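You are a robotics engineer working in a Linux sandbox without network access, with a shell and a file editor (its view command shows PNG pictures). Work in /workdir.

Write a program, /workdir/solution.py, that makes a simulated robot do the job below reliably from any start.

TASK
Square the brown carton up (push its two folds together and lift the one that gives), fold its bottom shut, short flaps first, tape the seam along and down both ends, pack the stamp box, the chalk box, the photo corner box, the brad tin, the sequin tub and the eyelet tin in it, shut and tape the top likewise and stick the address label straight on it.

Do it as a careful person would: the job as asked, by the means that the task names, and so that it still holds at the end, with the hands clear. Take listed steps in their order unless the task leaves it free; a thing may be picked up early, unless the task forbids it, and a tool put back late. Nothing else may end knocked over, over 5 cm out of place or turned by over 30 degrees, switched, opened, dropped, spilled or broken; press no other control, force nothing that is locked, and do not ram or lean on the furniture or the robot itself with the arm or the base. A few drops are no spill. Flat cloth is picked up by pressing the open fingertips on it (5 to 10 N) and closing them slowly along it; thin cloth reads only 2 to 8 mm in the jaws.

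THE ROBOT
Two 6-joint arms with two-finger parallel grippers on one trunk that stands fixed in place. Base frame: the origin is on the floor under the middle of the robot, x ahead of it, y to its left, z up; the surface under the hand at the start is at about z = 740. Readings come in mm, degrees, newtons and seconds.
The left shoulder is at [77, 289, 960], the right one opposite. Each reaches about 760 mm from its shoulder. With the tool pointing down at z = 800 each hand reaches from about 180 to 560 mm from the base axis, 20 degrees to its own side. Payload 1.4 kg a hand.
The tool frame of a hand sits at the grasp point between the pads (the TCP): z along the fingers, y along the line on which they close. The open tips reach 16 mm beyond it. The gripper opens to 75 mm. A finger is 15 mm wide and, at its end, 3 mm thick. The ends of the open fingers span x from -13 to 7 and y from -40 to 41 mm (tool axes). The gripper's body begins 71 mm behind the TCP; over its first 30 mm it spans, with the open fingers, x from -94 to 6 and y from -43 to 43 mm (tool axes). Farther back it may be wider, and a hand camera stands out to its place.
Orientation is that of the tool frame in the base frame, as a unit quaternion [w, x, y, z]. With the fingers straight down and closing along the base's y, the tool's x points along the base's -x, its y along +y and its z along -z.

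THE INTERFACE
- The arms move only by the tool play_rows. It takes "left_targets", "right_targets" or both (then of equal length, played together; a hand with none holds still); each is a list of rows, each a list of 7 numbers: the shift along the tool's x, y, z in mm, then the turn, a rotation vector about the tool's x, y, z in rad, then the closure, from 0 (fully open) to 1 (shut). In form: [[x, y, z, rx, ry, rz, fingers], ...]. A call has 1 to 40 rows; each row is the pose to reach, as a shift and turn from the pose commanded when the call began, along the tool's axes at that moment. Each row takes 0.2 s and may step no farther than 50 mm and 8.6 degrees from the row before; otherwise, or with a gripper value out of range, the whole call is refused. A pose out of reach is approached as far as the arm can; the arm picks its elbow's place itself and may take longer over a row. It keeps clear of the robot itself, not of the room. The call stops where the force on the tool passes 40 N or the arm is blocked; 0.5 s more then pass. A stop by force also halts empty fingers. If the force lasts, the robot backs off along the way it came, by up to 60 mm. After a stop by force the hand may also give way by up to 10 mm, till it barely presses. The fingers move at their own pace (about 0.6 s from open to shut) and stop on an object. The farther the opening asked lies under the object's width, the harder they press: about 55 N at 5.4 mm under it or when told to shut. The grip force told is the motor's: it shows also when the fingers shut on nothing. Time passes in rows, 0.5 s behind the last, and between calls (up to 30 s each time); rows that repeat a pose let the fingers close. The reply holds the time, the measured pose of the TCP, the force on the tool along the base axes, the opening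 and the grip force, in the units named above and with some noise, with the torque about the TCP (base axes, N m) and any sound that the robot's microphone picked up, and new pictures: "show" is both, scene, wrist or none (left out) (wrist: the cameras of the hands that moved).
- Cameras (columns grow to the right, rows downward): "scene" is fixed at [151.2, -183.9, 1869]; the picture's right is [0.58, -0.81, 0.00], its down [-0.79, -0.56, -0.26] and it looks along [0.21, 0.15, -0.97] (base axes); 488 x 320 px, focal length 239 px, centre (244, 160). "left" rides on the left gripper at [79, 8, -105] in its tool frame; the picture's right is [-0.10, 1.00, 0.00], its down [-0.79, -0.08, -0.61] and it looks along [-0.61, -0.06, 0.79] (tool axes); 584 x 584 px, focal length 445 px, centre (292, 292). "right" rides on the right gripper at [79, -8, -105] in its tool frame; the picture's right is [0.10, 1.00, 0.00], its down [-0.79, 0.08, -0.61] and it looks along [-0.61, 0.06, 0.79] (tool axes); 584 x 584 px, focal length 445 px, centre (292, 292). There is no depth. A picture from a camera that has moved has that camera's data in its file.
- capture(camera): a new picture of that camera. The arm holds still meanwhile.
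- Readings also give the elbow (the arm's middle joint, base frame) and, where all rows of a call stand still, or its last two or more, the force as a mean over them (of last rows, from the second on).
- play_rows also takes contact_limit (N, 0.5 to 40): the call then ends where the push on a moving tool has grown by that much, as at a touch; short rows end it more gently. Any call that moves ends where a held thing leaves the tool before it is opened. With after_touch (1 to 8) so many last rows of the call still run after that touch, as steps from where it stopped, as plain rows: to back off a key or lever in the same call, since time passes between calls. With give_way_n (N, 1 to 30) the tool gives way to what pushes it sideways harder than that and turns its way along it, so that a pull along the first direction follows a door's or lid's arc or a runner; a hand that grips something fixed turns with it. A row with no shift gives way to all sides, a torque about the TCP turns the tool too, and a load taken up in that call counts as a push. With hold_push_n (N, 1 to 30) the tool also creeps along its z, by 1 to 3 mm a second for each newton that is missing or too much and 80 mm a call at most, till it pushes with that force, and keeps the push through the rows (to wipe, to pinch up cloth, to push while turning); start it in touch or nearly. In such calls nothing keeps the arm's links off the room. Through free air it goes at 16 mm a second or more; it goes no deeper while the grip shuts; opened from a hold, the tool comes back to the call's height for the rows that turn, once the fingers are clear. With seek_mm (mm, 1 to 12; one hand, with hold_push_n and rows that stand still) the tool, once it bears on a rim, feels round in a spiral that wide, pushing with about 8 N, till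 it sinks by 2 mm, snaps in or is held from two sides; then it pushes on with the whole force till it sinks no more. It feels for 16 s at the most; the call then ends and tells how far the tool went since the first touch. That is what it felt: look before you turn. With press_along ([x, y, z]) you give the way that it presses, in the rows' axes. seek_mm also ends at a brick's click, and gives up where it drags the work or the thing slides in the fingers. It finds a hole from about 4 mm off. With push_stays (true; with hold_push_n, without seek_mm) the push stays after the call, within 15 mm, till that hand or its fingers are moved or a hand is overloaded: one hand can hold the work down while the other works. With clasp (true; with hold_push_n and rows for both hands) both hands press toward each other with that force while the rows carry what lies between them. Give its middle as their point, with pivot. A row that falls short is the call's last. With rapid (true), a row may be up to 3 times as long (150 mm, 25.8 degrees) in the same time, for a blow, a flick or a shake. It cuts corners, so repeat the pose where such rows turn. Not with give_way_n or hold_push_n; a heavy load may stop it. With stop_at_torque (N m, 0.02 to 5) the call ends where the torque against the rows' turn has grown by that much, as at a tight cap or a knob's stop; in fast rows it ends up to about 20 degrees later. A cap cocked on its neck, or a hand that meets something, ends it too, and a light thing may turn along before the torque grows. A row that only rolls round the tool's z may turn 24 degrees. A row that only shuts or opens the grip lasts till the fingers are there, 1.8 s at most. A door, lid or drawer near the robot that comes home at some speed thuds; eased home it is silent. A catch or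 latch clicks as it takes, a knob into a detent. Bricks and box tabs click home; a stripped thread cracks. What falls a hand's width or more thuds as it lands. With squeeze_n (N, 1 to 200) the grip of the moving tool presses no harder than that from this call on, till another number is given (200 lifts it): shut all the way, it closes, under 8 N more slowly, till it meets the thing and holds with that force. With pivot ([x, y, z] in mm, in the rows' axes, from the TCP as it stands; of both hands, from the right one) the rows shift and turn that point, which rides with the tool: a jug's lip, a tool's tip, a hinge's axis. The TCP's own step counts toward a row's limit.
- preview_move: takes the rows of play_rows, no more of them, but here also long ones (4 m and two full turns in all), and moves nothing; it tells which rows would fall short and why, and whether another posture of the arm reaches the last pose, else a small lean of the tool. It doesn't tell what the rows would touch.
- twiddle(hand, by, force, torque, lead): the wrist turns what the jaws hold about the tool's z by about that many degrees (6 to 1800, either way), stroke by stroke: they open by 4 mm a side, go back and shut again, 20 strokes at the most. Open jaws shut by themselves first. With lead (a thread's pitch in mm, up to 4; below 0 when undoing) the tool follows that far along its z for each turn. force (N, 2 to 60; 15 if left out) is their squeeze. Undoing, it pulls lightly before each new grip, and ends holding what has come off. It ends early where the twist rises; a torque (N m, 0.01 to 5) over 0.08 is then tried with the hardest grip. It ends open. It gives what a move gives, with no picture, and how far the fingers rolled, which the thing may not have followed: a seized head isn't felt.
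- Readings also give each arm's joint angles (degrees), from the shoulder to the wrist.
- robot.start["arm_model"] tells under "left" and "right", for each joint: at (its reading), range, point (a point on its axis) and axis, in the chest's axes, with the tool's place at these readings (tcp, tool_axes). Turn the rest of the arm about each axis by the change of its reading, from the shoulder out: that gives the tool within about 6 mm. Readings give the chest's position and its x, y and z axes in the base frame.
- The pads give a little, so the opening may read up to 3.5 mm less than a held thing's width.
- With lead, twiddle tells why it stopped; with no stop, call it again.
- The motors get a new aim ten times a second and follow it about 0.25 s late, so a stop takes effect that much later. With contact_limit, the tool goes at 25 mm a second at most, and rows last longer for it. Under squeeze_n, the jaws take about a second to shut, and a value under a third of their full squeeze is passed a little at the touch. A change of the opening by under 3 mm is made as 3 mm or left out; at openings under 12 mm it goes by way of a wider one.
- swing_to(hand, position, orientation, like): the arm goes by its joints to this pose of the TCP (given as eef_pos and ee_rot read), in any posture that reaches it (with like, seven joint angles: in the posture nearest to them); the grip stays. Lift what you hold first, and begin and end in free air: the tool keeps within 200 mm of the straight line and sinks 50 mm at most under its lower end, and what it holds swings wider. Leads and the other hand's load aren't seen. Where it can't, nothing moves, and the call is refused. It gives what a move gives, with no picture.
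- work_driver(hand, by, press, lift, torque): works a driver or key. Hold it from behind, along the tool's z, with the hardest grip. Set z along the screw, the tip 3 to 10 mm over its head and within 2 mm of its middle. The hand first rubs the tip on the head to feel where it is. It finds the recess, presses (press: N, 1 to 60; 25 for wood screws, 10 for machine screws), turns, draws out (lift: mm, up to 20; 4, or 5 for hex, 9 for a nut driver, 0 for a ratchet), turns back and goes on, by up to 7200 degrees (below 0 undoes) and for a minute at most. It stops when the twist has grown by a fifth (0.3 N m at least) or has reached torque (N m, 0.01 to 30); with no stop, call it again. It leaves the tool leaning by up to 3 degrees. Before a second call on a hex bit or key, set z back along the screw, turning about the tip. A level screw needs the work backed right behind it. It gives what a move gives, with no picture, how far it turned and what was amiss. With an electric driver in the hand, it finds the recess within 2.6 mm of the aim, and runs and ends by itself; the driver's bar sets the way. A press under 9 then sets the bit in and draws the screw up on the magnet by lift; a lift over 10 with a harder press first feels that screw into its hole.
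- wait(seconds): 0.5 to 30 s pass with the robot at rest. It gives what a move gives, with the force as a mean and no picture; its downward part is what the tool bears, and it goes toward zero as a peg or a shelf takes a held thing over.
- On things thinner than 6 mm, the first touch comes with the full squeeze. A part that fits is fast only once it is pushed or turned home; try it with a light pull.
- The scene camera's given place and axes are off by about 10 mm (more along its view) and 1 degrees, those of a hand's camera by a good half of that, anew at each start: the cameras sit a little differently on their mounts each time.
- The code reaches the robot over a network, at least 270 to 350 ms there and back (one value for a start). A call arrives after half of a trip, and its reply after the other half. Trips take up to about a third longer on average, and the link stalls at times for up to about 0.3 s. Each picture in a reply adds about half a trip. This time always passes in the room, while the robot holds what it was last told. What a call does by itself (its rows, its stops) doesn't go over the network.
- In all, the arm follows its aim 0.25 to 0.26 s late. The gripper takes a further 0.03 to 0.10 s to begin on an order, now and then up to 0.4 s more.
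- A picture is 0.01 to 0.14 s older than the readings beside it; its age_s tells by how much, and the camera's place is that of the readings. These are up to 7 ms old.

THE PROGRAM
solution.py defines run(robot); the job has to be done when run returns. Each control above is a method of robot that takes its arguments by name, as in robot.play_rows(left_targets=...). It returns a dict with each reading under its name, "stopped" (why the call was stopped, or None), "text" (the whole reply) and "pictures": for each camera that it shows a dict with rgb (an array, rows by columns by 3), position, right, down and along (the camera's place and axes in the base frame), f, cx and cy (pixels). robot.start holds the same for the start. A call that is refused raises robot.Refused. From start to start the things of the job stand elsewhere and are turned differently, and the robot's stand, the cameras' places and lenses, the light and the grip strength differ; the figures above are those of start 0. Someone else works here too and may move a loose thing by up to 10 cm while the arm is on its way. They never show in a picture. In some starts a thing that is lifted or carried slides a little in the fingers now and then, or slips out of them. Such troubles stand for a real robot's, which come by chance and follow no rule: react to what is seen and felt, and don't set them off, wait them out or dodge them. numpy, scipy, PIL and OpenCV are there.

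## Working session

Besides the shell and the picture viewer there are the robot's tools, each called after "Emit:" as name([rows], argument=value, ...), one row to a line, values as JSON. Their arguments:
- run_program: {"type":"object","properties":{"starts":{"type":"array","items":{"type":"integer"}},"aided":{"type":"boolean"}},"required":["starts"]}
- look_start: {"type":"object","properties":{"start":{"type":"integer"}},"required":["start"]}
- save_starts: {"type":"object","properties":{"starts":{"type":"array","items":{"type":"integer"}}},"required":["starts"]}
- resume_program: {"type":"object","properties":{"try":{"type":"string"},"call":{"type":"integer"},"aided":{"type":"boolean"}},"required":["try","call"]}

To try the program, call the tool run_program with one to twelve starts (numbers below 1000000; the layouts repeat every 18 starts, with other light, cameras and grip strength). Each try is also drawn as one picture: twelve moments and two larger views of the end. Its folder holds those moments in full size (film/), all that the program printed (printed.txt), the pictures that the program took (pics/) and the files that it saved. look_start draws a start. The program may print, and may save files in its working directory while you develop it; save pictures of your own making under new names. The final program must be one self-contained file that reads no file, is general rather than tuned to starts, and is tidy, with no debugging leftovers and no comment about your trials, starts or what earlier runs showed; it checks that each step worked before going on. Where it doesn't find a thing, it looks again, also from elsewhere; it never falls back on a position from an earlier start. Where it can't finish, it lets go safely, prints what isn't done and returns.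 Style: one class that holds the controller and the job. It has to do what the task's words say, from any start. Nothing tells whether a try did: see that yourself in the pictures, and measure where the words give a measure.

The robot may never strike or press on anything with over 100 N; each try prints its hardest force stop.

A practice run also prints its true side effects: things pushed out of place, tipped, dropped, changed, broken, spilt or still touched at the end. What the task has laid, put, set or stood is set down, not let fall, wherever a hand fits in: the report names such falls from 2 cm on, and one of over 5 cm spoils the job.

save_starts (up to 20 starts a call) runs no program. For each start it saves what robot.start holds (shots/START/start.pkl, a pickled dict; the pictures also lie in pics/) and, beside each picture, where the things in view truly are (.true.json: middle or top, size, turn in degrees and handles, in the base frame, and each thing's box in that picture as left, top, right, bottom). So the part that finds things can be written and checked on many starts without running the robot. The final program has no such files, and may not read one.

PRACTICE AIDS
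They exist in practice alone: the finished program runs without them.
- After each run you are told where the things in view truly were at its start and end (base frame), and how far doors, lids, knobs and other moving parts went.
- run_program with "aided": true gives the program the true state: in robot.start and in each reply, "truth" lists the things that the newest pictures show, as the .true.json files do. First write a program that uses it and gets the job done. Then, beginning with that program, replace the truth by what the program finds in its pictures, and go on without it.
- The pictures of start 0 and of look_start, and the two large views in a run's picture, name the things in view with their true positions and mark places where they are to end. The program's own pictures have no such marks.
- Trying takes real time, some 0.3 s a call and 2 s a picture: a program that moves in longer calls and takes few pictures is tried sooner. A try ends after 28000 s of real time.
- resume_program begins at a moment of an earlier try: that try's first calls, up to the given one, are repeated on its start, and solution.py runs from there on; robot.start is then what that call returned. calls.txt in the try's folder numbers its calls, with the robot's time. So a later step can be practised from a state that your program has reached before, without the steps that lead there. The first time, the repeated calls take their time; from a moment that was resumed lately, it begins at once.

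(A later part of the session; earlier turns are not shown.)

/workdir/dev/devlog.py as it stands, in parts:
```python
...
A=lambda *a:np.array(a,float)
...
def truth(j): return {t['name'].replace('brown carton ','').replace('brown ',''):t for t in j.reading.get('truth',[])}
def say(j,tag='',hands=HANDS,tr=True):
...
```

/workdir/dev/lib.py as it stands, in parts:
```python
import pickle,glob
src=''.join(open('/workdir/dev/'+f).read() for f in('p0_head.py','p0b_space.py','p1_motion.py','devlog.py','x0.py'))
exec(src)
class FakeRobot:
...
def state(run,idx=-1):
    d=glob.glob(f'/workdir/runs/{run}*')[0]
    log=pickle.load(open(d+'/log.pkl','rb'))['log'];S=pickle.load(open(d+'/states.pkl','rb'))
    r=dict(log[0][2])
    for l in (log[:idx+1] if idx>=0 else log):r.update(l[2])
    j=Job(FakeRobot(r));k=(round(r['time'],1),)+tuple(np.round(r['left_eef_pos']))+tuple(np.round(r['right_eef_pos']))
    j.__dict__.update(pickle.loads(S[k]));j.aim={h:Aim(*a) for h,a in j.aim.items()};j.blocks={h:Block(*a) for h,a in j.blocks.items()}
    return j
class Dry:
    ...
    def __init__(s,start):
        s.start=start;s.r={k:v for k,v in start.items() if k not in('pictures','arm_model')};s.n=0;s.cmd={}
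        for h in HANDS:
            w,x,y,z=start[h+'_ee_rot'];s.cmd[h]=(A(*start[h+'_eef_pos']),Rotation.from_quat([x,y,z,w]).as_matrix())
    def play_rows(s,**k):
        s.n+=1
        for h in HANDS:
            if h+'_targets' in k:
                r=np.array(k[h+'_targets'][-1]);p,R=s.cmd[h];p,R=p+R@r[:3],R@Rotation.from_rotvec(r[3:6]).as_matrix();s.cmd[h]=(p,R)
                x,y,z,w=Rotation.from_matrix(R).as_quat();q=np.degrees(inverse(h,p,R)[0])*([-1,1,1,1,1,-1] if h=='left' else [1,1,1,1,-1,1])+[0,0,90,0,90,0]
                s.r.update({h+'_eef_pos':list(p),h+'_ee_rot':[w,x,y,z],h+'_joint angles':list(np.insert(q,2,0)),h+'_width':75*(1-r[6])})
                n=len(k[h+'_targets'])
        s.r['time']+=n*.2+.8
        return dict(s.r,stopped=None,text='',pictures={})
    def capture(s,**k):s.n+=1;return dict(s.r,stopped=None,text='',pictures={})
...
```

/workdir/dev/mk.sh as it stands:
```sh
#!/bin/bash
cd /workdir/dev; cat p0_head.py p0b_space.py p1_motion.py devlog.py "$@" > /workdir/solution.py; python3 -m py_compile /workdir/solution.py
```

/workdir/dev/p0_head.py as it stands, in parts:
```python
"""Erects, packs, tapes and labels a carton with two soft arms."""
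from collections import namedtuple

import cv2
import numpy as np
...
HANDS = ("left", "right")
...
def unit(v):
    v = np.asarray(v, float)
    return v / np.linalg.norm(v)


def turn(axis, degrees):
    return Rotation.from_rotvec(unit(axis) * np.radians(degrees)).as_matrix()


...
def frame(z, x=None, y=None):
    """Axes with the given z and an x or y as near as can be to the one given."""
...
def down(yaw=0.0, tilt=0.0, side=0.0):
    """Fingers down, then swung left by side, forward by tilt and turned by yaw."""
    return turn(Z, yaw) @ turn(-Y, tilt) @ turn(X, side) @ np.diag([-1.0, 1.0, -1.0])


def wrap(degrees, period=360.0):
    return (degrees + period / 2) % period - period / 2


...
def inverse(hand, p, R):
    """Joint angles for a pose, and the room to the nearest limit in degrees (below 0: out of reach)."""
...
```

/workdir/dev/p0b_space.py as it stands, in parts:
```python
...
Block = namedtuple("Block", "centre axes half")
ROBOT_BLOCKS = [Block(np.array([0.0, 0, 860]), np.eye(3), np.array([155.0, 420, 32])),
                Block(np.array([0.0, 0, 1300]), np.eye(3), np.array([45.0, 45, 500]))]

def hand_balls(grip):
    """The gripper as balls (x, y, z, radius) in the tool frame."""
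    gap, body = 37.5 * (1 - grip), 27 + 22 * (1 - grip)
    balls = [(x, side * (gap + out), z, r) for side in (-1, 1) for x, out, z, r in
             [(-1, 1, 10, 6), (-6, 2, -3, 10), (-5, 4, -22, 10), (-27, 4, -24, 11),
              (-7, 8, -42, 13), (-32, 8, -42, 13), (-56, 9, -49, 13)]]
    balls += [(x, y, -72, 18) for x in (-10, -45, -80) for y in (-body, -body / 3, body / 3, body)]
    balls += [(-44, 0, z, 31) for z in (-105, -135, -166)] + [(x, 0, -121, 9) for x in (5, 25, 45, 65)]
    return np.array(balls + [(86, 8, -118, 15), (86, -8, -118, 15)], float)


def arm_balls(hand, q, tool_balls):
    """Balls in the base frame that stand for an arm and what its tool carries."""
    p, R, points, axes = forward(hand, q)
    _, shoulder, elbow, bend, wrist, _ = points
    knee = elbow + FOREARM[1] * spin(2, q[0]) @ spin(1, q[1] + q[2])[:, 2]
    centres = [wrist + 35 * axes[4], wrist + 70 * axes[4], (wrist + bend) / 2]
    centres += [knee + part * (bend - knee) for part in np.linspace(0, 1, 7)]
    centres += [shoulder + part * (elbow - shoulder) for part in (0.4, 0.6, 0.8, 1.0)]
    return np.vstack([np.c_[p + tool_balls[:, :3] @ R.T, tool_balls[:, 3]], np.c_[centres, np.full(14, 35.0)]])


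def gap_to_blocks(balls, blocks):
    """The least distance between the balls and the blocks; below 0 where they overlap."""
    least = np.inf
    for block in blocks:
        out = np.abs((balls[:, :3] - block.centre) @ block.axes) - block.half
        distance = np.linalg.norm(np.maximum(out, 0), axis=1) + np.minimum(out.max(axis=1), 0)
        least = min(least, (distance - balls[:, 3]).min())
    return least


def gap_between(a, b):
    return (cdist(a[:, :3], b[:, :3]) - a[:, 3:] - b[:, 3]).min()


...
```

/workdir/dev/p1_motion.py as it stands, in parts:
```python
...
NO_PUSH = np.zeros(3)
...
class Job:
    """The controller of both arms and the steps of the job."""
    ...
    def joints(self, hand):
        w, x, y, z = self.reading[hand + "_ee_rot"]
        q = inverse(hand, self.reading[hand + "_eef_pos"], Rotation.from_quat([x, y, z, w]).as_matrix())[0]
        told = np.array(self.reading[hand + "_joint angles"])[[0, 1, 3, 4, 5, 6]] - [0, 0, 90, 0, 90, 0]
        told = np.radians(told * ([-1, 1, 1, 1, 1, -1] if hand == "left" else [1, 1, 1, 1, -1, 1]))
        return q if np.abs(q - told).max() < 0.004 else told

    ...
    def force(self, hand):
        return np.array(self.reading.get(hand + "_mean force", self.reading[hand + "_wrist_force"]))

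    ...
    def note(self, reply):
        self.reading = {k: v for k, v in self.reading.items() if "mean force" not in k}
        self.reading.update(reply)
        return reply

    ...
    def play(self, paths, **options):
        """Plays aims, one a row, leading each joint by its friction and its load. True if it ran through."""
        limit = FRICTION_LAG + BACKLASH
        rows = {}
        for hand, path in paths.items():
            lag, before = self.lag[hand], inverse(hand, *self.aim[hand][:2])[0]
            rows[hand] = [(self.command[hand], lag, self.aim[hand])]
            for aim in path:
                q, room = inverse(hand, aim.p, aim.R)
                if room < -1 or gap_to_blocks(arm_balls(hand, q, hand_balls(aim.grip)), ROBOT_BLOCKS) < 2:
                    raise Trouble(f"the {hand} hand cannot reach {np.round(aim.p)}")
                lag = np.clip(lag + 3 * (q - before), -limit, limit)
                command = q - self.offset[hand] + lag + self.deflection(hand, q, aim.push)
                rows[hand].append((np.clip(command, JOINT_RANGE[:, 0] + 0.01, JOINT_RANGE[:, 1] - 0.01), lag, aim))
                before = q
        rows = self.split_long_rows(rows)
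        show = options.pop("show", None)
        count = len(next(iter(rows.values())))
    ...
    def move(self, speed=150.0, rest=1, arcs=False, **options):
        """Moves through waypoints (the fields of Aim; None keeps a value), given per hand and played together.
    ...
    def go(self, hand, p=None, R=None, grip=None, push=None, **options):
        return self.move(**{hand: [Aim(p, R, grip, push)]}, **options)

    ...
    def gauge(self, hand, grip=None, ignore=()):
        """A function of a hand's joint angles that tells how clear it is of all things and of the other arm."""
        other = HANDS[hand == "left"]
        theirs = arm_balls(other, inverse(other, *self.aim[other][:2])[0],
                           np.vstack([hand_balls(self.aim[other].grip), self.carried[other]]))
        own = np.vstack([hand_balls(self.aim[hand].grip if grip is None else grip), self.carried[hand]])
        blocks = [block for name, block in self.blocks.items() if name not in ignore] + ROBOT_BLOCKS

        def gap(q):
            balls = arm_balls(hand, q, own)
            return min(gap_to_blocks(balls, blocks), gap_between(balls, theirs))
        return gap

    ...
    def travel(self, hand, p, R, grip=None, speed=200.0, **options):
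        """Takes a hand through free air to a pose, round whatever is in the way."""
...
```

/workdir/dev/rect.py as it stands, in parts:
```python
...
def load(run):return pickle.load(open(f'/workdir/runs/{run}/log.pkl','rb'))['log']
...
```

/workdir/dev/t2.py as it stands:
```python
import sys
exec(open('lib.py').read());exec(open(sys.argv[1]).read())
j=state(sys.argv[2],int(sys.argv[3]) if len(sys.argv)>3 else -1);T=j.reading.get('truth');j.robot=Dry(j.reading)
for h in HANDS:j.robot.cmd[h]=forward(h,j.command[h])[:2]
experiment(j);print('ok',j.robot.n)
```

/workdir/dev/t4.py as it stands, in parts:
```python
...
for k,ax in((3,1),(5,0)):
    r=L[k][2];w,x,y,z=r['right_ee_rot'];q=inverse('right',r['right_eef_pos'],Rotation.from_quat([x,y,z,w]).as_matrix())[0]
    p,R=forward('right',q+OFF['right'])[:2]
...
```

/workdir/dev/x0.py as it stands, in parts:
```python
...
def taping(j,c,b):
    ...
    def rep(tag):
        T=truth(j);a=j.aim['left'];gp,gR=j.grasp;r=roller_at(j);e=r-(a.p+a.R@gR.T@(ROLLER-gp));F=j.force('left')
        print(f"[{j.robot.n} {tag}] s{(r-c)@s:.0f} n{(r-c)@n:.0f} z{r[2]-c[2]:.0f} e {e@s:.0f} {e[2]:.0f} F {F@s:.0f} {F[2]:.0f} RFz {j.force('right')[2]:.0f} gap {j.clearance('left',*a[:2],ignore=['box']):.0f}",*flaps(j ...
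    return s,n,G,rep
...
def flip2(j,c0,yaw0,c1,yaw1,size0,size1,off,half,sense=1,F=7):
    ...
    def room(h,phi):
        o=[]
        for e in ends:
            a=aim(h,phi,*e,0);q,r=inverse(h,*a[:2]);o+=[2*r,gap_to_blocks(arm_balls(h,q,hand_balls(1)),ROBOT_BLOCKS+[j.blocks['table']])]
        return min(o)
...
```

View /workdir/v/a.png

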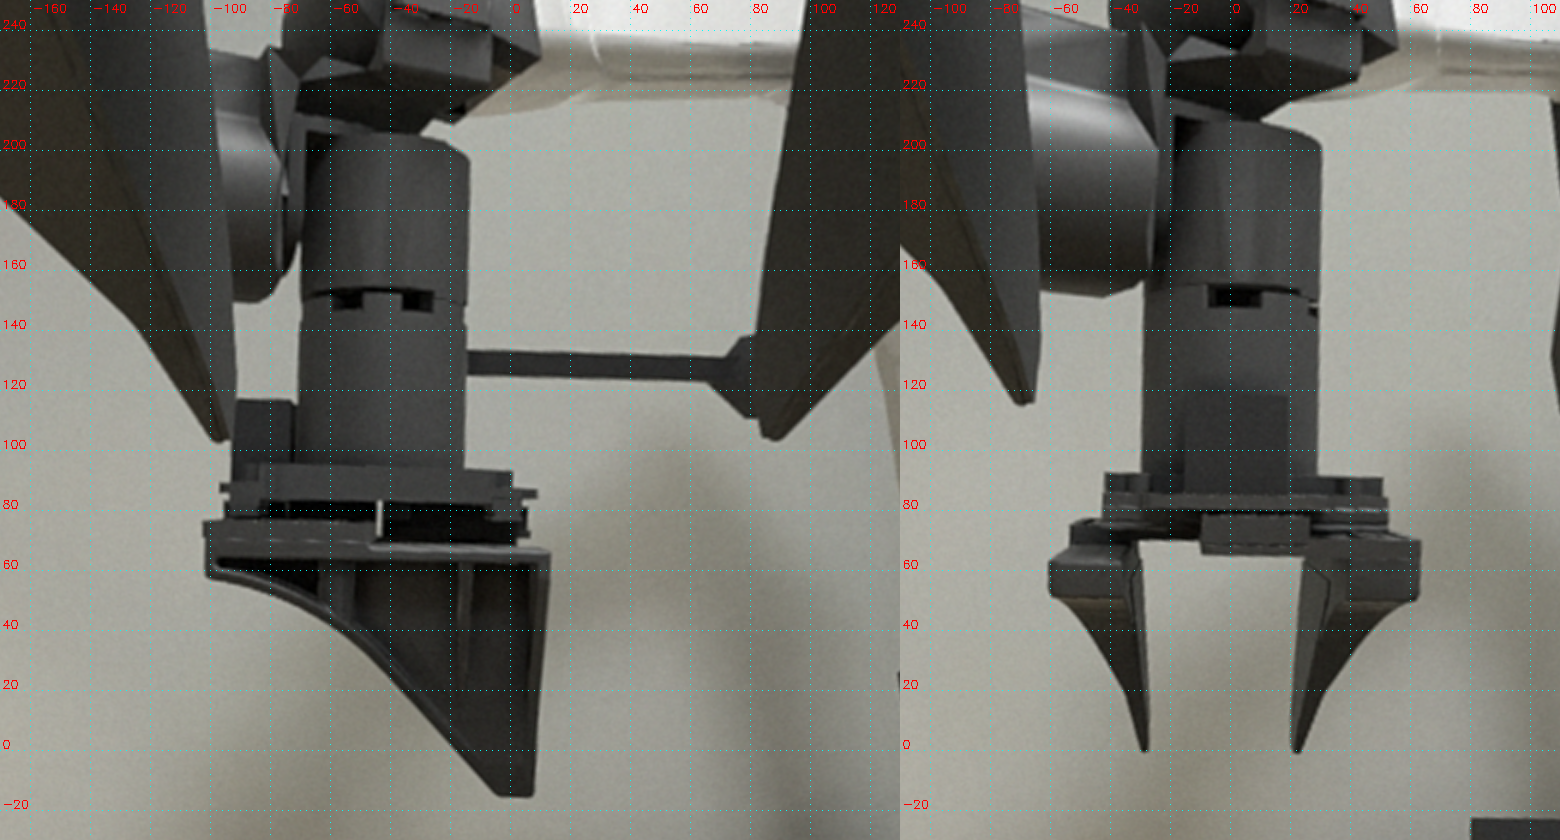

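```bash
cd /workdir/dev; python3 - <<'EOF'
s=open('p0b_space.py').read()
a=s.index('def hand_balls');b=s.index('def arm_balls')
s=s[:a]+'''@lru_cache(maxsize=None)
def hand_balls(grip):
    """The gripper as balls (x, y, z, radius) in the tool frame."""
    finger = [(1, 0, 11, 5), (-5, 1, -3, 8), (-4, 2, -22, 10), (-24, 2, -22, 10), (-6, 6, -42, 12),
              (-30, 6, -42, 12), (-52, 7, -48, 11)] + [(x, 16, -62, 9) for x in (-87, -66, -45, -24, -2)]
    balls = [(x, side * (37.5 * (1 - grip) + out), z, r) for side in (-1, 1) for x, out, z, r in finger]
    balls += [(x, y, -78, 15) for x in (-8, -44, -80) for y in (-28, 0, 28)] + [(-80, 0, -103, 15)]
    balls += [(-44, 0, z, 30) for z in (-105, -135, -166)] + [(x, 0, -123, 8) for x in (5, 25, 45, 65)]
    return np.array(balls + [(86, 8, -118, 15), (86, -8, -118, 15)], float)


'''+s[b:]
s=s.replace('''    return np.vstack([np.c_[p + tool_balls[:, :3] @ R.T, tool_balls[:, 3]], np.c_[centres, np.full(14, 35.0)]])''',
'''    return np.vstack([np.c_[p + tool_balls[:, :3] @ R.T, tool_balls[:, 3]], np.c_[centres, [31] * 2 + [35] * 12]])''')
s=s.replace('wrist + 35 * axes[4], wrist + 70 * axes[4]','wrist + 40 * axes[4], wrist + 75 * axes[4]')
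a=s.index('def gap_to_blocks');b=s.index('def gap_between')
s=s[:a]+'''def stacked(blocks):
    return Block(*(np.array(field) for field in zip(*blocks)))


def gap_to_blocks(balls, blocks):
    """The least distance between the balls and the stacked blocks; below 0 where they overlap."""
    out = np.abs((balls[:, :3] - blocks.centre[:, None]) @ blocks.axes) - blocks.half[:, None]
    distance = np.sqrt((np.maximum(out, 0) ** 2).sum(axis=2)) + np.minimum(out.max(axis=2), 0)
    return (distance - balls[:, 3]).min()


'''+s[b:]
s+='''

def climb(score, start, spread, random, rounds=12, size=30):
    """The best parameters that a shrinking cloud of random tries finds, and their score."""
    best = middle = np.array(start, float)
    top, spread = score(best), np.array(spread, float)
    for _ in range(rounds):
        tries = middle + spread * random.standard_normal((size, len(best)))
        scores = np.array([score(t) for t in tries])
        elite = tries[np.argsort(-scores)[:size // 5]]
        if scores.max() > top:
            best, top = elite[0], scores.max()
        spread = 0.5 * spread + 0.5 * np.sqrt(((elite - middle) ** 2).mean(axis=0)) * 0.85
        middle = (elite.sum(axis=0) + best) / (len(elite) + 1)
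    return best, top
'''
open('p0b_space.py','w').write(s)
s=open('p0_head.py').read()
s=s.replace('from collections import namedtuple\n','from collections import namedtuple\nfrom functools import lru_cache\n')
s=s.replace('''def turn(axis, degrees):
    return Rotation.from_rotvec(unit(axis) * np.radians(degrees)).as_matrix()''','''def turn(axis, degrees):
    return cv2.Rodrigues(unit(axis) * np.radians(degrees))[0]''')
open('p0_head.py','w').write(s)
s=open('p1_motion.py').read()
s=s.replace('hand_balls(aim.grip)), ROBOT_BLOCKS) < 2','hand_balls(aim.grip)), stacked(ROBOT_BLOCKS)) < 2')
s=s.replace('''        blocks = [block for name, block in self.blocks.items() if name not in ignore] + ROBOT_BLOCKS''','''        blocks = stacked([block for name, block in self.blocks.items() if not name.startswith(ignore)] + ROBOT_BLOCKS)''')
open('p1_motion.py','w').write(s)
s=open('x0.py').read()
s=s.replace("ROBOT_BLOCKS+[j.blocks['table']])","stacked(ROBOT_BLOCKS+[j.blocks['table']]))").replace("ignore=['box']","ignore=('box',)")
open('x0.py','w').write(s)
EOF
cat > x1.py <<'EOF'
ITEMS={'stamp box':(78,46,30),'chalk box':(72,50,22),'photo corner box':(62,40,34),'brad tin':(52,52,24),'sequin tub':(44,44,38),'eyelet tin':(48,48,30)}
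FLOOR=749.
def set_box(j,c,b,rim=845,short=(0,0),long=(0,0)):
    R=turn(Z,b);j.blocks={k:v for k,v in j.blocks.items() if not k.startswith('box')};h=(rim-741)/2;c=A(c[0],c[1],0)
    for i,k in enumerate((-1,1)):
        j.blocks[f'box s{k}']=Block(c+R@A(k*112,0,741+h),R,A(2,84,h));j.blocks[f'box n{k}']=Block(c+R@A(0,k*82,741+h),R,A(114,2,h))
        Q=R@turn(Y,-k*short[i]);j.blocks[f'box fs{k}']=Block(c+R@A(k*112,0,rim-4)+40*Q[:,2],Q,A(2,80,41))
        Q=R@turn(X,k*long[i]);j.blocks[f'box fn{k}']=Block(c+R@A(0,k*82,rim)+40*Q[:,2],Q,A(112,2,41))
def set_item(j,name,p,yaw):j.blocks[name]=Block(A(*p),turn(Z,yaw),A(*ITEMS[name])/2)
def see(j,cams=('scene',)):
    for c in cams:
        j.note(j.robot.capture(camera=c))
        for t in j.reading.get('truth',[]):
            if t['name'] in ITEMS:set_item(j,t['name'],t['centre'],t['yaw'])
def box_truth(j,b0):
    T=truth(j)
    for n,d in(('carton',82),('back wall',82),('left wall',112),('right wall',112)):
        if n in T:
            t=T[n]
            if n=='carton':y=t['yaw']
            else:y=np.degrees(np.arctan2(*[T[m] for m in('back top flap','front top flap') if m in T][0]['axis'][1::-1]))
            b=b0+wrap(y-b0,180);f=A(*t['centre']);u=turn(Z,b)@(Y if d==82 else X)
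            return min((f+k*d*u for k in(-1,1)),key=lambda c:np.linalg.norm((c-j.boxc)[:2])),b
def drag2(j,c0,b0,c1,b1,rim):
    def aim(way,t,grip,back=0):
        hand,end,side,tilt=way;b=b0+(b1-b0)*t+end;R=down(b,tilt);c=c0+(c1-c0)*t
        return (A(c[0],c[1],rim+50)+turn(Z,b)@A(-90,side*82,0)-back*R[:,2],R,grip,NO_PUSH)
    def score(way):
        g=j.gauge(way[0],.3,('box',));o=[]
        for t,back in [(0,60),(1,60)]+[(t,0) for t in np.linspace(0,1,7)]:
            q,room=inverse(way[0],*aim(way,t,.3,back)[:2]);o+=[g(q),3*room,40]
        return min(o)-abs(way[3]-50)*.3
    way=max(((h,e,s,t) for h in HANDS for e in(0,180) for s in(-1,1) for t in(30,40,50,60)),key=score);hand=way[0];print(way,score(way))
    j.travel(hand,*aim(way,0,.3,60)[:3])
    j.move(**{hand:[aim(way,0,.3)]},speed=80);j.go(hand,grip=1,rest=4,squeeze_n=200)
    j.move(**{hand:[aim(way,t,1) for t in np.linspace(0,1,9)[1:]]},speed=70,rest=2)
    j.go(hand,grip=.4,rest=3);j.move(**{hand:[aim(way,1,.4,60)]},speed=100,show='scene');say(j,'dragged',(hand,))
def item_balls(name):
    l,w,h=ITEMS[name]
    if l==w:xy=[(l/2-6)*A(np.cos(a),np.sin(a)) for a in np.arange(12)*np.pi/6]
    else:xy=[(x*(l/2-6),y*(w/2-6)) for x in(-1,0,1) for y in(-1,1)]
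    return np.array([(*p,z*(h/2-6),6) for p in xy for z in(-1,1)])
def pick(j,hand,name,tilt0,off,depth=16):
    l,w,h=ITEMS[name];B=j.blocks[name];yaw0=np.degrees(np.arctan2(B.axes[1,0],B.axes[0,0]));grip=max(0,1-(w+20)/75)
    g=j.gauge(hand,grip,(name,'table'));gt=j.gauge(hand,grip,(name,))
    def pose(yaw,t,up=0):
        R=down(yaw,t);f=turn(Z,yaw)@X
        p=B.centre+(h/2-depth)*Z+(-off+depth/2*np.tan(np.radians(t)))*f
        return p-12*R[:,2]+(4+up)*Z,R
    def score(a):
        o=[]
        for up in(0,30,70):
            q,room=inverse(hand,*pose(*a,up));o+=[g(q),gt(q)+10,4*room]
        return min(min(o),14)+.02*min(o)-.3*abs(a[1]-tilt0)
    a=max(((y,t) for y in(range(0,360,10) if l==w else(yaw0,yaw0+180)) for t in range(0,56,3)),key=score);print(name,a,round(score(a),1))
    j.travel(hand,*pose(*a,70),grip);j.go(hand,*pose(*a),speed=70,rest=2)
    j.go(hand,grip=1,rest=6,squeeze_n=25);p,R=j.pose(hand)
    Ri=turn(Z,a[0]);j.held=(R.T@(B.centre-p),R.T@Ri);del j.blocks[name]
    j.go(hand,*pose(*a,70),speed=100,show='scene');say(j,'lifted',(hand,),False)
    I=item_balls(name);j.carried[hand]=np.c_[j.held[0]+I[:,:3]@j.held[1].T,I[:,3]]
    return a[1]
def put_in(j,hand,name,c,b,slot,yaw,tilt):
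    l,w,h=ITEMS[name];grip=1-(w+8)/75;hp,hR=j.held;I=item_balls(name);target=A(c[0],c[1],0)+turn(Z,b)@A(*slot,0)
    g=j.gauge(hand,grip,('table',))
    def pose(a):
        R=down(yaw+a[0],a[1],a[2]);Ri=R@hR;low=(I[:,:3]@Ri[2]).min()-6
        ctr=A(target[0]+a[4],target[1]+a[5],FLOOR+abs(a[3])-low);return ctr-R@hp,R,ctr[2]-FLOOR-h/2
    def score(a):
        p,R,fall=pose(a);q,room=inverse(hand,p,R)
        return min(g(q),4*room,7)-.2*fall-.4*max(0,fall-16)-.3*np.hypot(a[4],a[5])-(.02 if l==w else .15)*abs(a[0])
    a,top=climb(score,(0,tilt,0,8,0,0),(6,6,10,6,4,4),j.random,20)
    p,R,fall=pose(a);print('  place',a,'fall',round(fall),'gap',round(g(inverse(hand,p,R)[0]),1),'z',round(p[2]))
    way=[(p,R)];e=np.r_[p[:2],a[:3]];gaps=[]
    while True:
        z=way[-1][0][2]+25;P=lambda x:(A(x[0],x[1],z),down(yaw+x[2],x[3],x[4]))
        def score(x):
            q,room=inverse(hand,*P(x));return min(g(q),4*room,25)-.012*((x-e)**2).sum()
        e,top=climb(score,e,(4,4,3,4,4),j.random,8);way.append(P(e));gaps.append(round(g(inverse(hand,*way[-1])[0])))
        if z>975:break
    print('  gaps',gaps,e)
    j.travel(hand,*way[-1],speed=150);j.move(**{hand:way[-2::-1]},speed=60,rest=2,show='scene');say(j,'in',(hand,),False)
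    j.go(hand,grip=grip,rest=4);j.carried[hand]=np.zeros((0,4))
    j.move(**{hand:way[1:]},speed=80,show='both')
    set_item(j,name,target+(FLOOR+h/2)*Z,b)
    T=truth(j)
    if name in T:
        t=T[name];set_item(j,name,t['centre'],t['yaw']);print('  lies',turn(Z,-b)@(A(*t['centre'])-A(c[0],c[1],0)),wrap(t['yaw']-b,180),t.get('tilt'))
def pack(j,c,b):
    for name,hand,slot,end,tilt,off in(('stamp box','right',(-66,40),180,28,20),('chalk box','right',(-68,-26),180,28,20),('brad tin','right',(66,40),0,40,0),('eyelet tin','left',(68,-30),0,42,0),('sequin tub','right',(6,40),0,8,0),('photo corner box','right',(6,-26),0,8,0)):
        other=HANDS[hand=='left'];k=1 if other=='left' else -1
        if k*j.aim[other].p[1]<300:j.travel(other,A(270,k*330,975),down(0,5))
        t=pick(j,hand,name,tilt,off)
        put_in(j,hand,name,c,b,slot,b+end,t)
        if j.reading.get('truth'):c,b=box_truth(j,b);j.boxc=c;set_box(j,c,b);print('  box',c,b)
    return c,b
def world(j):
    j.blocks.pop('items',0);j.blocks.pop('tin',0);j.blocks['wall']=Block(A(500,-780,1000),np.eye(3),A(900,100,900))
    for n,p,y in(('stamp box',(292,-210,756),-115),('chalk box',(455,-221,752),52),('photo corner box',(447,-447,757),-46),('brad tin',(598,-246,752),0),('sequin tub',(318,-399,759),0),('eyelet tin',(592,478,755),0)):set_item(j,n,p,y)
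EOF
cat > e32.py <<'EOF'
def experiment(j):
    world(j);c,b=A(400,19,0),-1;set_box(j,c,b)
    j.go('right',j.aim['right'].p+A(0,-40,40))
    c1,b1=A(390,10,0),-60
    drag2(j,c,b,c1,b1,845);c,b=c1,b1;j.boxc=c
    if j.reading.get('truth'):c,b=box_truth(j,b)
    print(c,b);set_box(j,c,b)
    pack(j,c,b)
EOF
sed -i "s/^src=.*/src=''.join(open('\/workdir\/dev\/'+f).read() for f in('p0_head.py','p0b_space.py','p1_motion.py','devlog.py','x0.py','x1.py'))/" lib.py
sed -i "s/T=j.reading.get('truth');/j.reading.pop('truth',0);/" t2.py
time python3 t2.py e32.py 077 2>&1 | cut -c1-200
```

```text
('left', 0, -1, 30) 34.0
[7 dragged] t=510 | l p[260.  72. 959.] e[ 0.6 -1.1 11.7] er1.8 F[ 5. -1.  3.] w45
[390.  10.   0.] -60
stamp box (np.float64(65.0), 27) 14.2
[12 lifted] t=523 | r p[ 289. -230.  848.] e[ 6.4 -0.7  8.7] er2.3 F[ 5.  1. -1.] w0
  place [  1.3  22.7 -10.2   0.    1.2  -2.4] fall 4 gap 6.2 z 774
  gaps [7, 7, 8, 24, 25, 25, 26, 37, 55] [398.8  36.1   4.9  16.2 -14.2]
[14 in] t=534 | r p[393.  52. 759.] e[ -5.7  -5.4 -15.1] er2.3 F[ 5.  1. -1.] w0
chalk box (np.float64(52.0), 30) 13.0
[20 lifted] t=550 | r p[ 447. -236.  845.] e[ 5.   1.4 13.4] er1.8 F[ 5.  1. -1.] w0
  place [ 0.  23.4  1.7  5.4  6.7  4.8] fall 9 gap 3.3 z 770
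  gaps [7, 7, 9, 22, 25, 25, 28, 42, 63] [367.4  20.3  -7.6  21.6  -1.5]
[22 in] t=560 | r p[345.  30. 761.] e[-3.  -3.7 -9.5] er1.3 F[ 5.  1. -1.] w0
brad tin (300, 39) 14.0
[28 lifted] t=580 | r p[ 602. -250.  850.] e[ 4.7 -4.9 18.2] er2.5 F[ 5.  1. -1.] w0
  place [ -4.9  38.6  22.8   5.4 -10.3   9.6] fall 11 gap 6.9 z 764
  gaps [12, 18, 20, 21, 22, 24, 26, 34, 53] [439.  -36.4  -2.8  42.2  28. ]
[30 in] t=590 | r p[440. -29. 749.] e[ -5.2  -5.6 -15.4] er1.6 F[ 5.  1. -1.] w0
eyelet tin (330, 42) 14.5
[37 lifted] t=609 | l p[595. 481. 855.] e[ 3.5  2.8 18.5] er2.1 F[ 5. -1.  3.] w0
  place [  2.1  42.3 -14.4   5.2  -0.2  -0. ] fall 8 gap 7.0 z 769
  gaps [15, 16, 17, 19, 20, 20, 25, 40, 60] [398.3 -53.7  -2.7  50.8 -27.2]
[39 in] t=621 | l p[390. -61. 760.] e[-0.4  0.4 -8.3] er1.5 F[ 5. -1.  3.] w0
sequin tub (20, 9) 14.3
[46 lifted] t=639 | r p[ 323. -400.  858.] e[ 5.4 -1.1 10.1] er1.9 F[ 5.  1. -1.] w0
  place [ 0.3 -1.7 24.9  0.  -1.  -0.6] fall 6 gap 7.0 z 785
  gaps [12, 18, 25, 25, 25, 26, 39, 52] [404.3  29.1  -1.6   1.6  17. ]
[48 in] t=650 | r p[419.  23. 771.] e[ -6.6  -5.  -14.3] er1.8 F[ 5.  1. -1.] w0
photo corner box (np.float64(-46.0), 12) 2.5
[54 lifted] t=667 | r p[ 450. -448.  858.] e[ 3.7 -1.7 14. ] er1.7 F[ 5.  1. -1.] w0
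  place [ 0.1  1.7 -0.4 -0.8  2.4  0.7] fall 5 gap 4.5 z 775
  gaps [11, 18, 25, 28, 32, 32, 38, 50] [370.2  12.7   1.5  -1.2   3. ]
[56 in] t=678 | r p[365.  -5. 771.] e[-1.5 -1.8 -4.6] er1.1 F[ 5.  1. -1.] w0
ok 58
real	0m13.114s
user	0m12.842s
sys	0m0.132s
```

```bash
cd /workdir/dev; ./mk.sh x0.py x1.py e32.py && echo ok
```

```text
ok
```

Emit:
resume_program(try="077_start10", call=152, aided=true)

```text
start 10: the program ran to its end; ended at 713 s after 58 calls; force stops 0; side effects: swap brads was dropped, not set down; brad tin was let fall 8 cm into its place; picture: runs/082_start10/film.png
truly, at the start (base frame, mm): brown carton middle [425.0, 120.0, 743.0], turned -90.0 degrees; stamp box middle [292.0, -210.0, 756.0], turned -115.0 degrees; brown carton inside top [380.0, 120.0, 825.0], turned -90.0 degrees; chalk box middle [455.0, -221.0, 752.0], turned 52.0 degrees; photo corner box middle [447.0, -447.0, 757.0], turned -46.0 degrees; brad tin middle [598.0, -246.0, 752.0], turned -57.0 degrees; sequin tub middle [318.0, -399.0, 759.0], turned -71.0 degrees; eyelet tin middle [584.0, 459.0, 755.0], turned -74.0 degrees; address label middle [545.0, -358.0, 815.0], turned -90.0 degrees; brown carton left bottom flap middle [338.0, 150.0, 750.0], turned to 0.0 degrees (shut 90.0, open 0.0); brown carton front bottom flap middle [334.0, 120.0, 743.0], turned to 0.0 degrees (shut 90.0, open 0.0); brown carton left wall middle [425.0, 150.0, 750.0], turned to 2.0 degrees (shut 90.0, open 0.0); brown carton back bottom flap middle [334.0, -40.0, 753.0], turned to 0.0 degrees (shut 90.0, open 0.0); brown carton back wall middle [425.0, -40.0, 753.0], turned to 178.0 degrees (shut 90.0, open 0.0); brown carton left top flap middle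 [512.0, 150.0, 750.0], turned to 0.0 degrees (shut 90.0, open 0.0); brown carton front top flap middle [516.0, 120.0, 743.0], turned to 0.0 degrees (shut 90.0, open 0.0)
truly, at the end (base frame, mm): brown carton middle [450.0, 126.0, 794.0], turned -80.0 degrees; stamp box middle [316.0, -204.0, 764.0], turned -118.0 degrees; brown carton inside top [370.0, 112.0, 749.0], turned -80.0 degrees; photo corner box middle [340.0, 96.0, 764.0], turned -63.0 degrees; brad tin middle [434.0, 49.0, 775.0], turned 85.0 degrees; sequin tub middle [408.0, 116.0, 764.0], turned -153.0 degrees; eyelet tin middle [371.0, 23.0, 764.0], turned -139.0 degrees; address label middle [545.0, -358.0, 815.0], turned -90.0 degrees; brown carton back top flap middle [289.0, 93.0, 885.0], turned to -1.4 degrees (shut 90.0, open 0.0); brown carton front top flap middle [451.0, 127.0, 885.0], turned to -1.4 degrees (shut 90.0, open 0.0); brown carton left top flap middle [359.0, 181.0, 849.0], turned to 77.6 degrees (shut 90.0, open 0.0); brown carton right top flap middle [392.0, -13.0, 879.0], turned to -18.9 degrees (shut 90.0, open 0.0); brown carton back wall middle [290.0, 94.0, 794.0], turned to 91.8 degrees (shut 90.0, open 0.0); brown carton left wall middle [351.0, 220.0, 794.0], turned to 88.2 degrees (shut 90.0, open 0.0); brown carton right wall middle [389.0, 0.0, 794.0], turned to 88.2 degrees (shut 90.0, open 0.0); brown carton back bottom flap middle [330.0, 101.0, 743.0], turned to 90.0 degrees (shut 90.0, open 0.0)
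truly, parts that move: brown carton left bottom flap turns from 90 (shut) to 0 (open) degrees: 0 at the start, 0 to 89.8 on the way, 89.8 at the end; brown carton front bottom flap turns from 90 (shut) to 0 (open) degrees: 0 at the start, 0 to 90.2 on the way, 90 at the end; brown carton left wall turns from 90 (shut) to 0 (open) degrees: 2 at the start, 2 to 88.2 on the way, 88.2 at the end; brown carton back bottom flap turns from 90 (shut) to 0 (open) degrees: 0 at the start, 0 to 90 on the way, 90 at the end; brown carton back wall turns from 90 (shut) to 0 (open) degrees: 178 at the start, 91.8 to 178 on the way, 91.8 at the end; brown carton left top flap turns from 90 (shut) to 0 (open) degrees: 0 at the start, 0 to 77.7 on the way, 77.6 at the end; brown carton front top flap turns from 90 (shut) to 0 (open) degrees: 0 at the start, -4.5 to 0.4 on the way, -1.4 at the end; brown carton back top flap turns from 90 (shut) to 0 (open) degrees: 0.5 at the start, -2.5 to 1.2 on the way, -1.4 at the end
6 lW:88 rT:0 carton[471.0, 66.0, 794.0] y-61.0 t90
[399.3  26.2 794. ] -61.0
stamp box (np.float64(65.0), 27) 14.2
  TEXT 12 stopped in row 4 (right hand): the held thing left the tool; the commanded pose is now the measured one
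[12 lifted] t=528 | r p[ 287. -235.  833.] e[0.2 0.6 0.1] er0.2 F[-1. -1.  0.] w0
  place [-0.  22.5 -8.9 -0.1  0.4 -2.2] fall 4 gap 5.8 z 777
  gaps [7, 7, 11, 25, 25, 25, 28, 37] [408.2  51.    4.2  16.1 -13.8]
[14 in] t=540 | r p[411. 107. 829.] e[ 0.5 33.8 51.9] er9.9 F[-2. -3. 17.] w0
  lies [ 161.  -184.5  764. ] -57.0 91
  box [392.9  36.8 794. ] -63.0
chalk box (np.float64(52.0), 30) 13.0
[20 lifted] t=558 | r p[ 441. -238.  830.] e[-0.4 -0.6 -1.5] er0.7 F[-1.  0. -5.] w50
  place [-0.1 25.6  1.4  2.9  7.5  2.4] fall 5 gap 6.7 z 773
  gaps [8, 8, 11, 25, 25, 25, 27, 37, 58] [373.7  56.   -1.9  22.   -5.6]
[22 in] t=570 | r p[351.  77. 828.] e[-4.6 12.3 54.9] er7.2 F[ 5. -3. 24.] w50
  lies [-80.9 -28.3 760. ] -2.0 0
  box [383.7  50.8 794. ] -59.0
brad tin (300, 39) 14.0
[28 lifted] t=592 | r p[ 596. -247.  824.] e[-1.3 -1.8 -7.4] er0.6 F[ 3.  1. -5.] w51
  place [-8.4 42.7 26.7 -0.9 -1.2  1. ] fall 7 gap 7.0 z 777
  gaps [15, 17, 18, 20, 21, 25, 28, 44] [430.2   9.4  -2.9  42.   30.2]
[30 in] t=603 | r p[476.  52. 866.] e[28.5 37.9 89.1] er14.0 F[-7.  0. 24.] w51
  box [378.   86.2 794. ] -81.0
eyelet tin (330, 42) 14.5
[37 lifted] t=626 | l p[587. 480. 828.] e[-4.4  1.9 -9.4] er1.1 F[-1. -1. -5.] w47
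  place [ 0.  42.2 -5.9  0.  -0.   0. ] fall 1 gap 7.1 z 777
  gaps [15, 15, 19, 21, 25, 25, 28, 40] [366.9  26.1  -9.8  37.1 -14.4]
[39 in] t=639 | l p[373.  20. 778.] e[11.1 -0.1  1.2] er3.8 F[ 2. -0. 11.] w47
  box [370.  112.2 794. ] -81.0
sequin tub (20, 9) 14.3
[46 lifted] t=660 | r p[ 318. -400.  849.] e[ 1.  -0.5  1.3] er0.8 F[-1.  2. -5.] w43
  place [14.8  9.3 24.6 -0.1 -2.4  1.7] fall 5 gap 6.9 z 788
  gaps [8, 12, 20, 25, 25, 25, 29, 46] [389.9 133.3  18.6   8.   25.7]
[48 in] t=673 | r p[401. 117. 789.] e[-1.5  0.6  0.8] er0.6 F[-7. -8.  1.] w43
  lies [  2.2  38.1 764. ] -72.0 0
  box [369.2 111.8 794. ] -80.0
photo corner box (np.float64(-46.0), 12) 2.5
[54 lifted] t=694 | r p[ 447. -447.  840.] e[ 0.7 -0.7 -4. ] er0.5 F[-0.  0. -4.] w39
  place [18.7  5.2 -3.1 25.2  1.2 -0.2] fall 29 gap 4.5 z 810
  gaps [15, 17, 25, 30, 34, 40, 53] [349.6 117.6  20.1  -4.4   9.8]
[56 in] t=706 | r p[341.  99. 800.] e[ -2.6  -3.2 -10.2] er1.2 F[10. 11. -2.] w39
  lies [ 10.4 -31.5 764. ] 17.0 3
  box [369.2 111.8 794. ] -80.0
```

```bash
cd /workdir/runs/082_start10; ls pics/*.png | tr '\n' ' '; head -5 printed.txt | cut -c1-250; cd /workdir/dev; python3 - <<'EOF'
import pickle,cv2,numpy as np
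L=pickle.load(open('/workdir/runs/082_start10/log.pkl','rb'))['log']
T=[]
for k in(7,12,14,16,22,30):
    im=L[k][2]['pictures']['scene']['rgb'][...,::-1];im=cv2.resize(im,None,fx=530/im.shape[1],fy=530/im.shape[1],interpolation=cv2.INTER_CUBIC);cv2.putText(im,str(k),(3,15),0,.6,(0,255,255),2);T.append(im)
cv2.imwrite('/workdir/v/a.png',np.vstack([np.hstack(T[:3]),np.hstack(T[3:])]))
for k in range(9,15):r=L[k][2];print(k,r['right_eef_pos'],r['right_width'],r['right_grasp_force'],[ (t['centre'],t['yaw'],t.get('tilt')) for t in r.get('truth',[]) if t['name']=='stamp box'],r['text'][-100:] if k==11 else '')
EOF
```

```text
pics/203_scene.png pics/210_scene.png pics/215_scene.png pics/217_scene.png pics/219_right.png pics/219_scene.png pics/223_scene.png pics/225_scene.png pics/227_right.png pics/227_scene.png pics/231_scene.png pics/233_scene.png pics/235_right.png pics/235_scene.png pics/240_scene.png pics/242_scene.png pics/244_left.png pics/244_scene.png pics/249_scene.png pics/251_scene.png pics/253_right.png pics/253_scene.png pics/257_scene.png pics/259_scene.png pics/261_right.png pics/261_scene.png state 0.0 /workdir/runs/081_start10/states.pkl
('left', 0, -1, 30) 34.0
[7 dragged] t=512 | l p[258.  71. 950.] e[-1.2 -2.3  2.8] er0.5 F[-2. -1. -4.] w45
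      bB:90 bT:-1 bW:92 fB:90 fT:0 lT:16 lW:88 rT:0 carton[471.0, 66.0, 794.0] y-61.0 t90
[399.3  26.2 794. ] -61.0
9 [282.2, -227.6, 843.0] 66.0 0.1 [([292.0, -210.0, 756.0], -115.0, 1)] 
10 [277.2, -231.9, 765.3] 66.0 0.1 [([309.0, -217.0, 763.0], -138.0, 89)] 
11 [278.9, -232.4, 765.1] 40.8 20.5 [([302.0, -213.0, 764.0], -145.0, 84)] t position: [0.1, 0.1, 960.1]
chest axes: [[1.0, 0.0, 0.0001], [0.0, 1.0, 0.0], [-0.0001, 0.0, 1.0]]
12 [289.3, -232.9, 835.3] 0.0 42.1 [([316.0, -204.0, 764.0], -118.0, 91)] 
13 [406.1, 57.0, 975.5] 0.0 42.1 [([316.0, -204.0, 764.0], -118.0, 91)] 
14 [412.9, 106.6, 828.4] 0.0 42.2 [([316.0, -204.0, 764.0], -118.0, 91)] 
```

View /workdir/v/a.png

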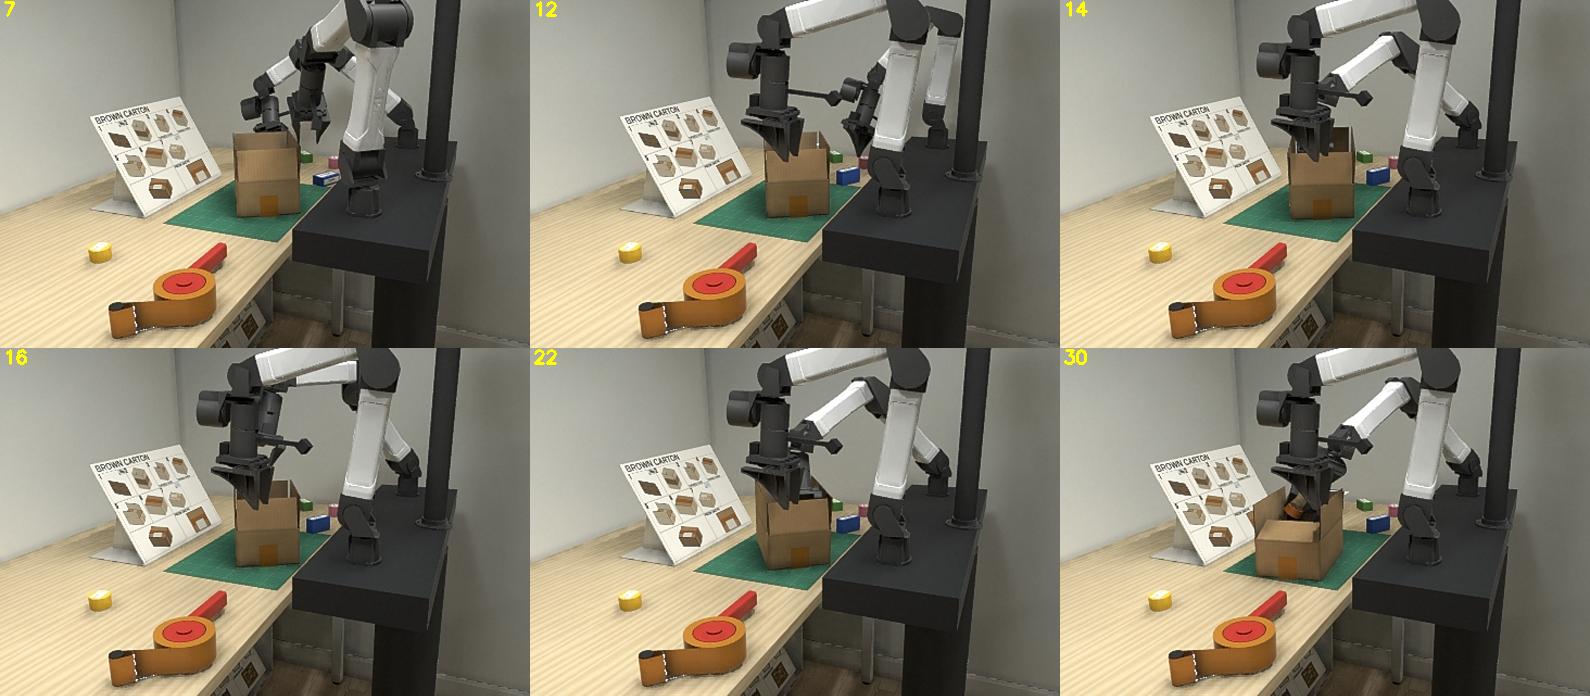

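```bash
cd /workdir/dev; cat > e33.py <<'EOF'
def experiment(j):
    p=j.aim['right'].p
    for d in(0,30,45,55,70):
        j.go('right',p-d*Z,speed=70,rest=2,show='both');say(j,str(d),('right',),False);t=truth(j).get('stamp box');print(t and(t['centre'],t['yaw'],t['tilt']))
EOF
./mk.sh x0.py x1.py e33.py && echo ok
```

```text
ok
```

Emit:
resume_program(try="082_start10", call=161, aided=true)

```text
start 10: the program ran to its end; ended at 529 s after 5 calls; force stops 0; side effects: none; picture: runs/083_start10/film.png
truly, at the start (base frame, mm): brown carton middle [425.0, 120.0, 743.0], turned -90.0 degrees; stamp box middle [292.0, -210.0, 756.0], turned -115.0 degrees; brown carton inside top [380.0, 120.0, 825.0], turned -90.0 degrees; chalk box middle [455.0, -221.0, 752.0], turned 52.0 degrees; photo corner box middle [447.0, -447.0, 757.0], turned -46.0 degrees; brad tin middle [598.0, -246.0, 752.0], turned -57.0 degrees; sequin tub middle [318.0, -399.0, 759.0], turned -71.0 degrees; eyelet tin middle [584.0, 459.0, 755.0], turned -74.0 degrees; address label middle [545.0, -358.0, 815.0], turned -90.0 degrees; brown carton left bottom flap middle [338.0, 150.0, 750.0], turned to 0.0 degrees (shut 90.0, open 0.0); brown carton front bottom flap middle [334.0, 120.0, 743.0], turned to 0.0 degrees (shut 90.0, open 0.0); brown carton left wall middle [425.0, 150.0, 750.0], turned to 2.0 degrees (shut 90.0, open 0.0); brown carton back bottom flap middle [334.0, -40.0, 753.0], turned to 0.0 degrees (shut 90.0, open 0.0); brown carton back wall middle [425.0, -40.0, 753.0], turned to 178.0 degrees (shut 90.0, open 0.0); brown carton left top flap middle [512.0, 150.0, 750.0], turned to 0.0 degrees (shut 90.0, open 0.0); brown carton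 front top flap middle [516.0, 120.0, 743.0], turned to 0.0 degrees (shut 90.0, open 0.0)
truly, at the end (base frame, mm): brown carton middle [470.0, 67.0, 794.0], turned -62.0 degrees; stamp box middle [292.0, -210.0, 756.0], turned -115.0 degrees; chalk box middle [455.0, -221.0, 752.0], turned 52.0 degrees; photo corner box middle [447.0, -447.0, 757.0], turned -46.0 degrees; sequin tub middle [318.0, -399.0, 759.0], turned -71.0 degrees; eyelet tin middle [592.0, 478.0, 755.0], turned -83.0 degrees; brown carton back wall middle [328.0, -14.0, 794.0], turned to 91.8 degrees (shut 90.0, open 0.0); brown carton right wall middle [451.0, -72.0, 794.0], turned to 88.2 degrees (shut 90.0, open 0.0); brown carton left top flap middle [352.0, 116.0, 880.0], turned to 16.5 degrees (shut 90.0, open 0.0); brown carton back top flap middle [327.0, -14.0, 885.0], turned to -1.4 degrees (shut 90.0, open 0.0); brown carton back bottom flap middle [364.0, 5.0, 743.0], turned to 89.9 degrees (shut 90.0, open 0.0); brown carton right top flap middle [452.0, -72.0, 881.0], turned to 0.1 degrees (shut 90.0, open 0.0); brown carton left wall middle [346.0, 126.0, 794.0], turned to 88.2 degrees (shut 90.0, open 0.0); red tape gun middle [316.0, 543.0, 769.0], turned 90.0 degrees; brown carton front bottom flap middle [434.0, 48.0, 743.0], turned to 90.1 degrees (shut 90.0, open 0.0); brown carton front top flap middle [470.0, 67.0, 885.0], turned to 0.4 degrees (shut 90.0, open 0.0)
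truly, parts that move: brown carton left bottom flap turns from 90 (shut) to 0 (open) degrees: 0 at the start, 0 to 0 on the way, 0 at the end; brown carton front bottom flap turns from 90 (shut) to 0 (open) degrees: 0 at the start, 0 to 90.2 on the way, 90.1 at the end; brown carton left wall turns from 90 (shut) to 0 (open) degrees: 2 at the start, 2 to 88.2 on the way, 88.2 at the end; brown carton back bottom flap turns from 90 (shut) to 0 (open) degrees: 0 at the start, 0 to 89.9 on the way, 89.9 at the end; brown carton back wall turns from 90 (shut) to 0 (open) degrees: 178 at the start, 91.8 to 178 on the way, 91.8 at the end; brown carton left top flap turns from 90 (shut) to 0 (open) degrees: 0 at the start, 0 to 39.3 on the way, 16.5 at the end; brown carton front top flap turns from 90 (shut) to 0 (open) degrees: 0 at the start, 0 to 0.4 on the way, 0.4 at the end; brown carton back top flap turns from 90 (shut) to 0 (open) degrees: 0.5 at the start, -2.5 to 1.2 on the way, -1.4 at the end
state 0.0 /workdir/runs/082_start10/states.pkl
[1 0] t=521 | r p[ 280. -230.  840.] e[-2.8 -0.4  0.5] er0.3 F[ 6. -1. -0.] w66
([292.0, -210.0, 756.0], -115.0, 1)
[2 30] t=523 | r p[ 276. -230.  807.] e[-7. -1. -3.] er1.2 F[ 0. -1.  4.] w66
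([292.0, -210.0, 756.0], -115.0, 1)
[3 45] t=525 | r p[ 278. -230.  792.] e[-5.4 -0.7 -2.5] er1.2 F[ 0. -0.  4.] w66
([292.0, -210.0, 756.0], -115.0, 1)
[4 55] t=527 | r p[ 277. -230.  781.] e[-6.3 -0.6 -3.9] er1.2 F[ 1. -1.  4.] w66
([292.0, -210.0, 756.0], -115.0, 1)
[5 70] t=529 | r p[ 277. -230.  765.] e[-6.4 -1.1 -4.5] er1.2 F[1. 0. 4.] w66
([292.0, -210.0, 756.0], -115.0, 1)
```

```bash
cd /workdir/dev; cat > an8.py <<'EOF'
exec(open('lib.py').read())
import matplotlib;matplotlib.use('Agg');import matplotlib.pyplot as plt
rows=[]
for d in sorted(glob.glob('/workdir/runs/079*')+glob.glob('/workdir/runs/080*')+glob.glob('/workdir/runs/08[23]*')):
    log=pickle.load(open(d+'/log.pkl','rb'))['log'];S=pickle.load(open(d+'/states.pkl','rb'));r=dict(log[0][2]);n=int(d.split('start')[1])
    for l in log[1:]:
        r.update(l[2]);k=(round(r['time'],1),)+tuple(np.round(r['left_eef_pos']))+tuple(np.round(r['right_eef_pos']))
        if k not in S or l[0]!='play_rows' or l[2]['stopped']:continue
        j=Job(FakeRobot(r));j.__dict__.update(pickle.loads(S[k]))
        for h in HANDS:
            if h+'_targets' in l[1] and j.aim[h][0][2]>(830 if n!=10 else 830) and np.abs(j.force(h)).max()<9:
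                q=j.joints(h);rows.append(np.r_[n,h=='right',np.degrees(j.lag[h]),np.degrees(j.command[h]-q),np.degrees(q)])
R=np.array(rows);pickle.dump(R,open('lagrows.pkl','wb'))
fig,ax=plt.subplots(2,6,figsize=(16,7))
for hh in(0,1):
  for i in range(6):
    m=(R[:,1]==hh);ax[hh,i].scatter(R[m,2+i]+np.random.randn(m.sum())*.03+(R[m,0]-5)*.03,R[m,8+i],c=R[m,0],s=8,cmap='tab20');ax[hh,i].grid();ax[hh,i].set_ylim(-3,3);ax[hh,i].plot([-1.5,1.5],[-1.5,1.5],'k',lw=.5)
plt.tight_layout();plt.savefig('/workdir/v/a.png',dpi=95)
EOF
python3 an8.py
```

```text
Traceback (most recent call last):
  File "/workdir/dev/an8.py", line 2, in <module>
    import matplotlib;matplotlib.use('Agg');import matplotlib.pyplot as plt
    ^^^^^^^^^^^^^^^^^
ModuleNotFoundError: No module named 'matplotlib'
```

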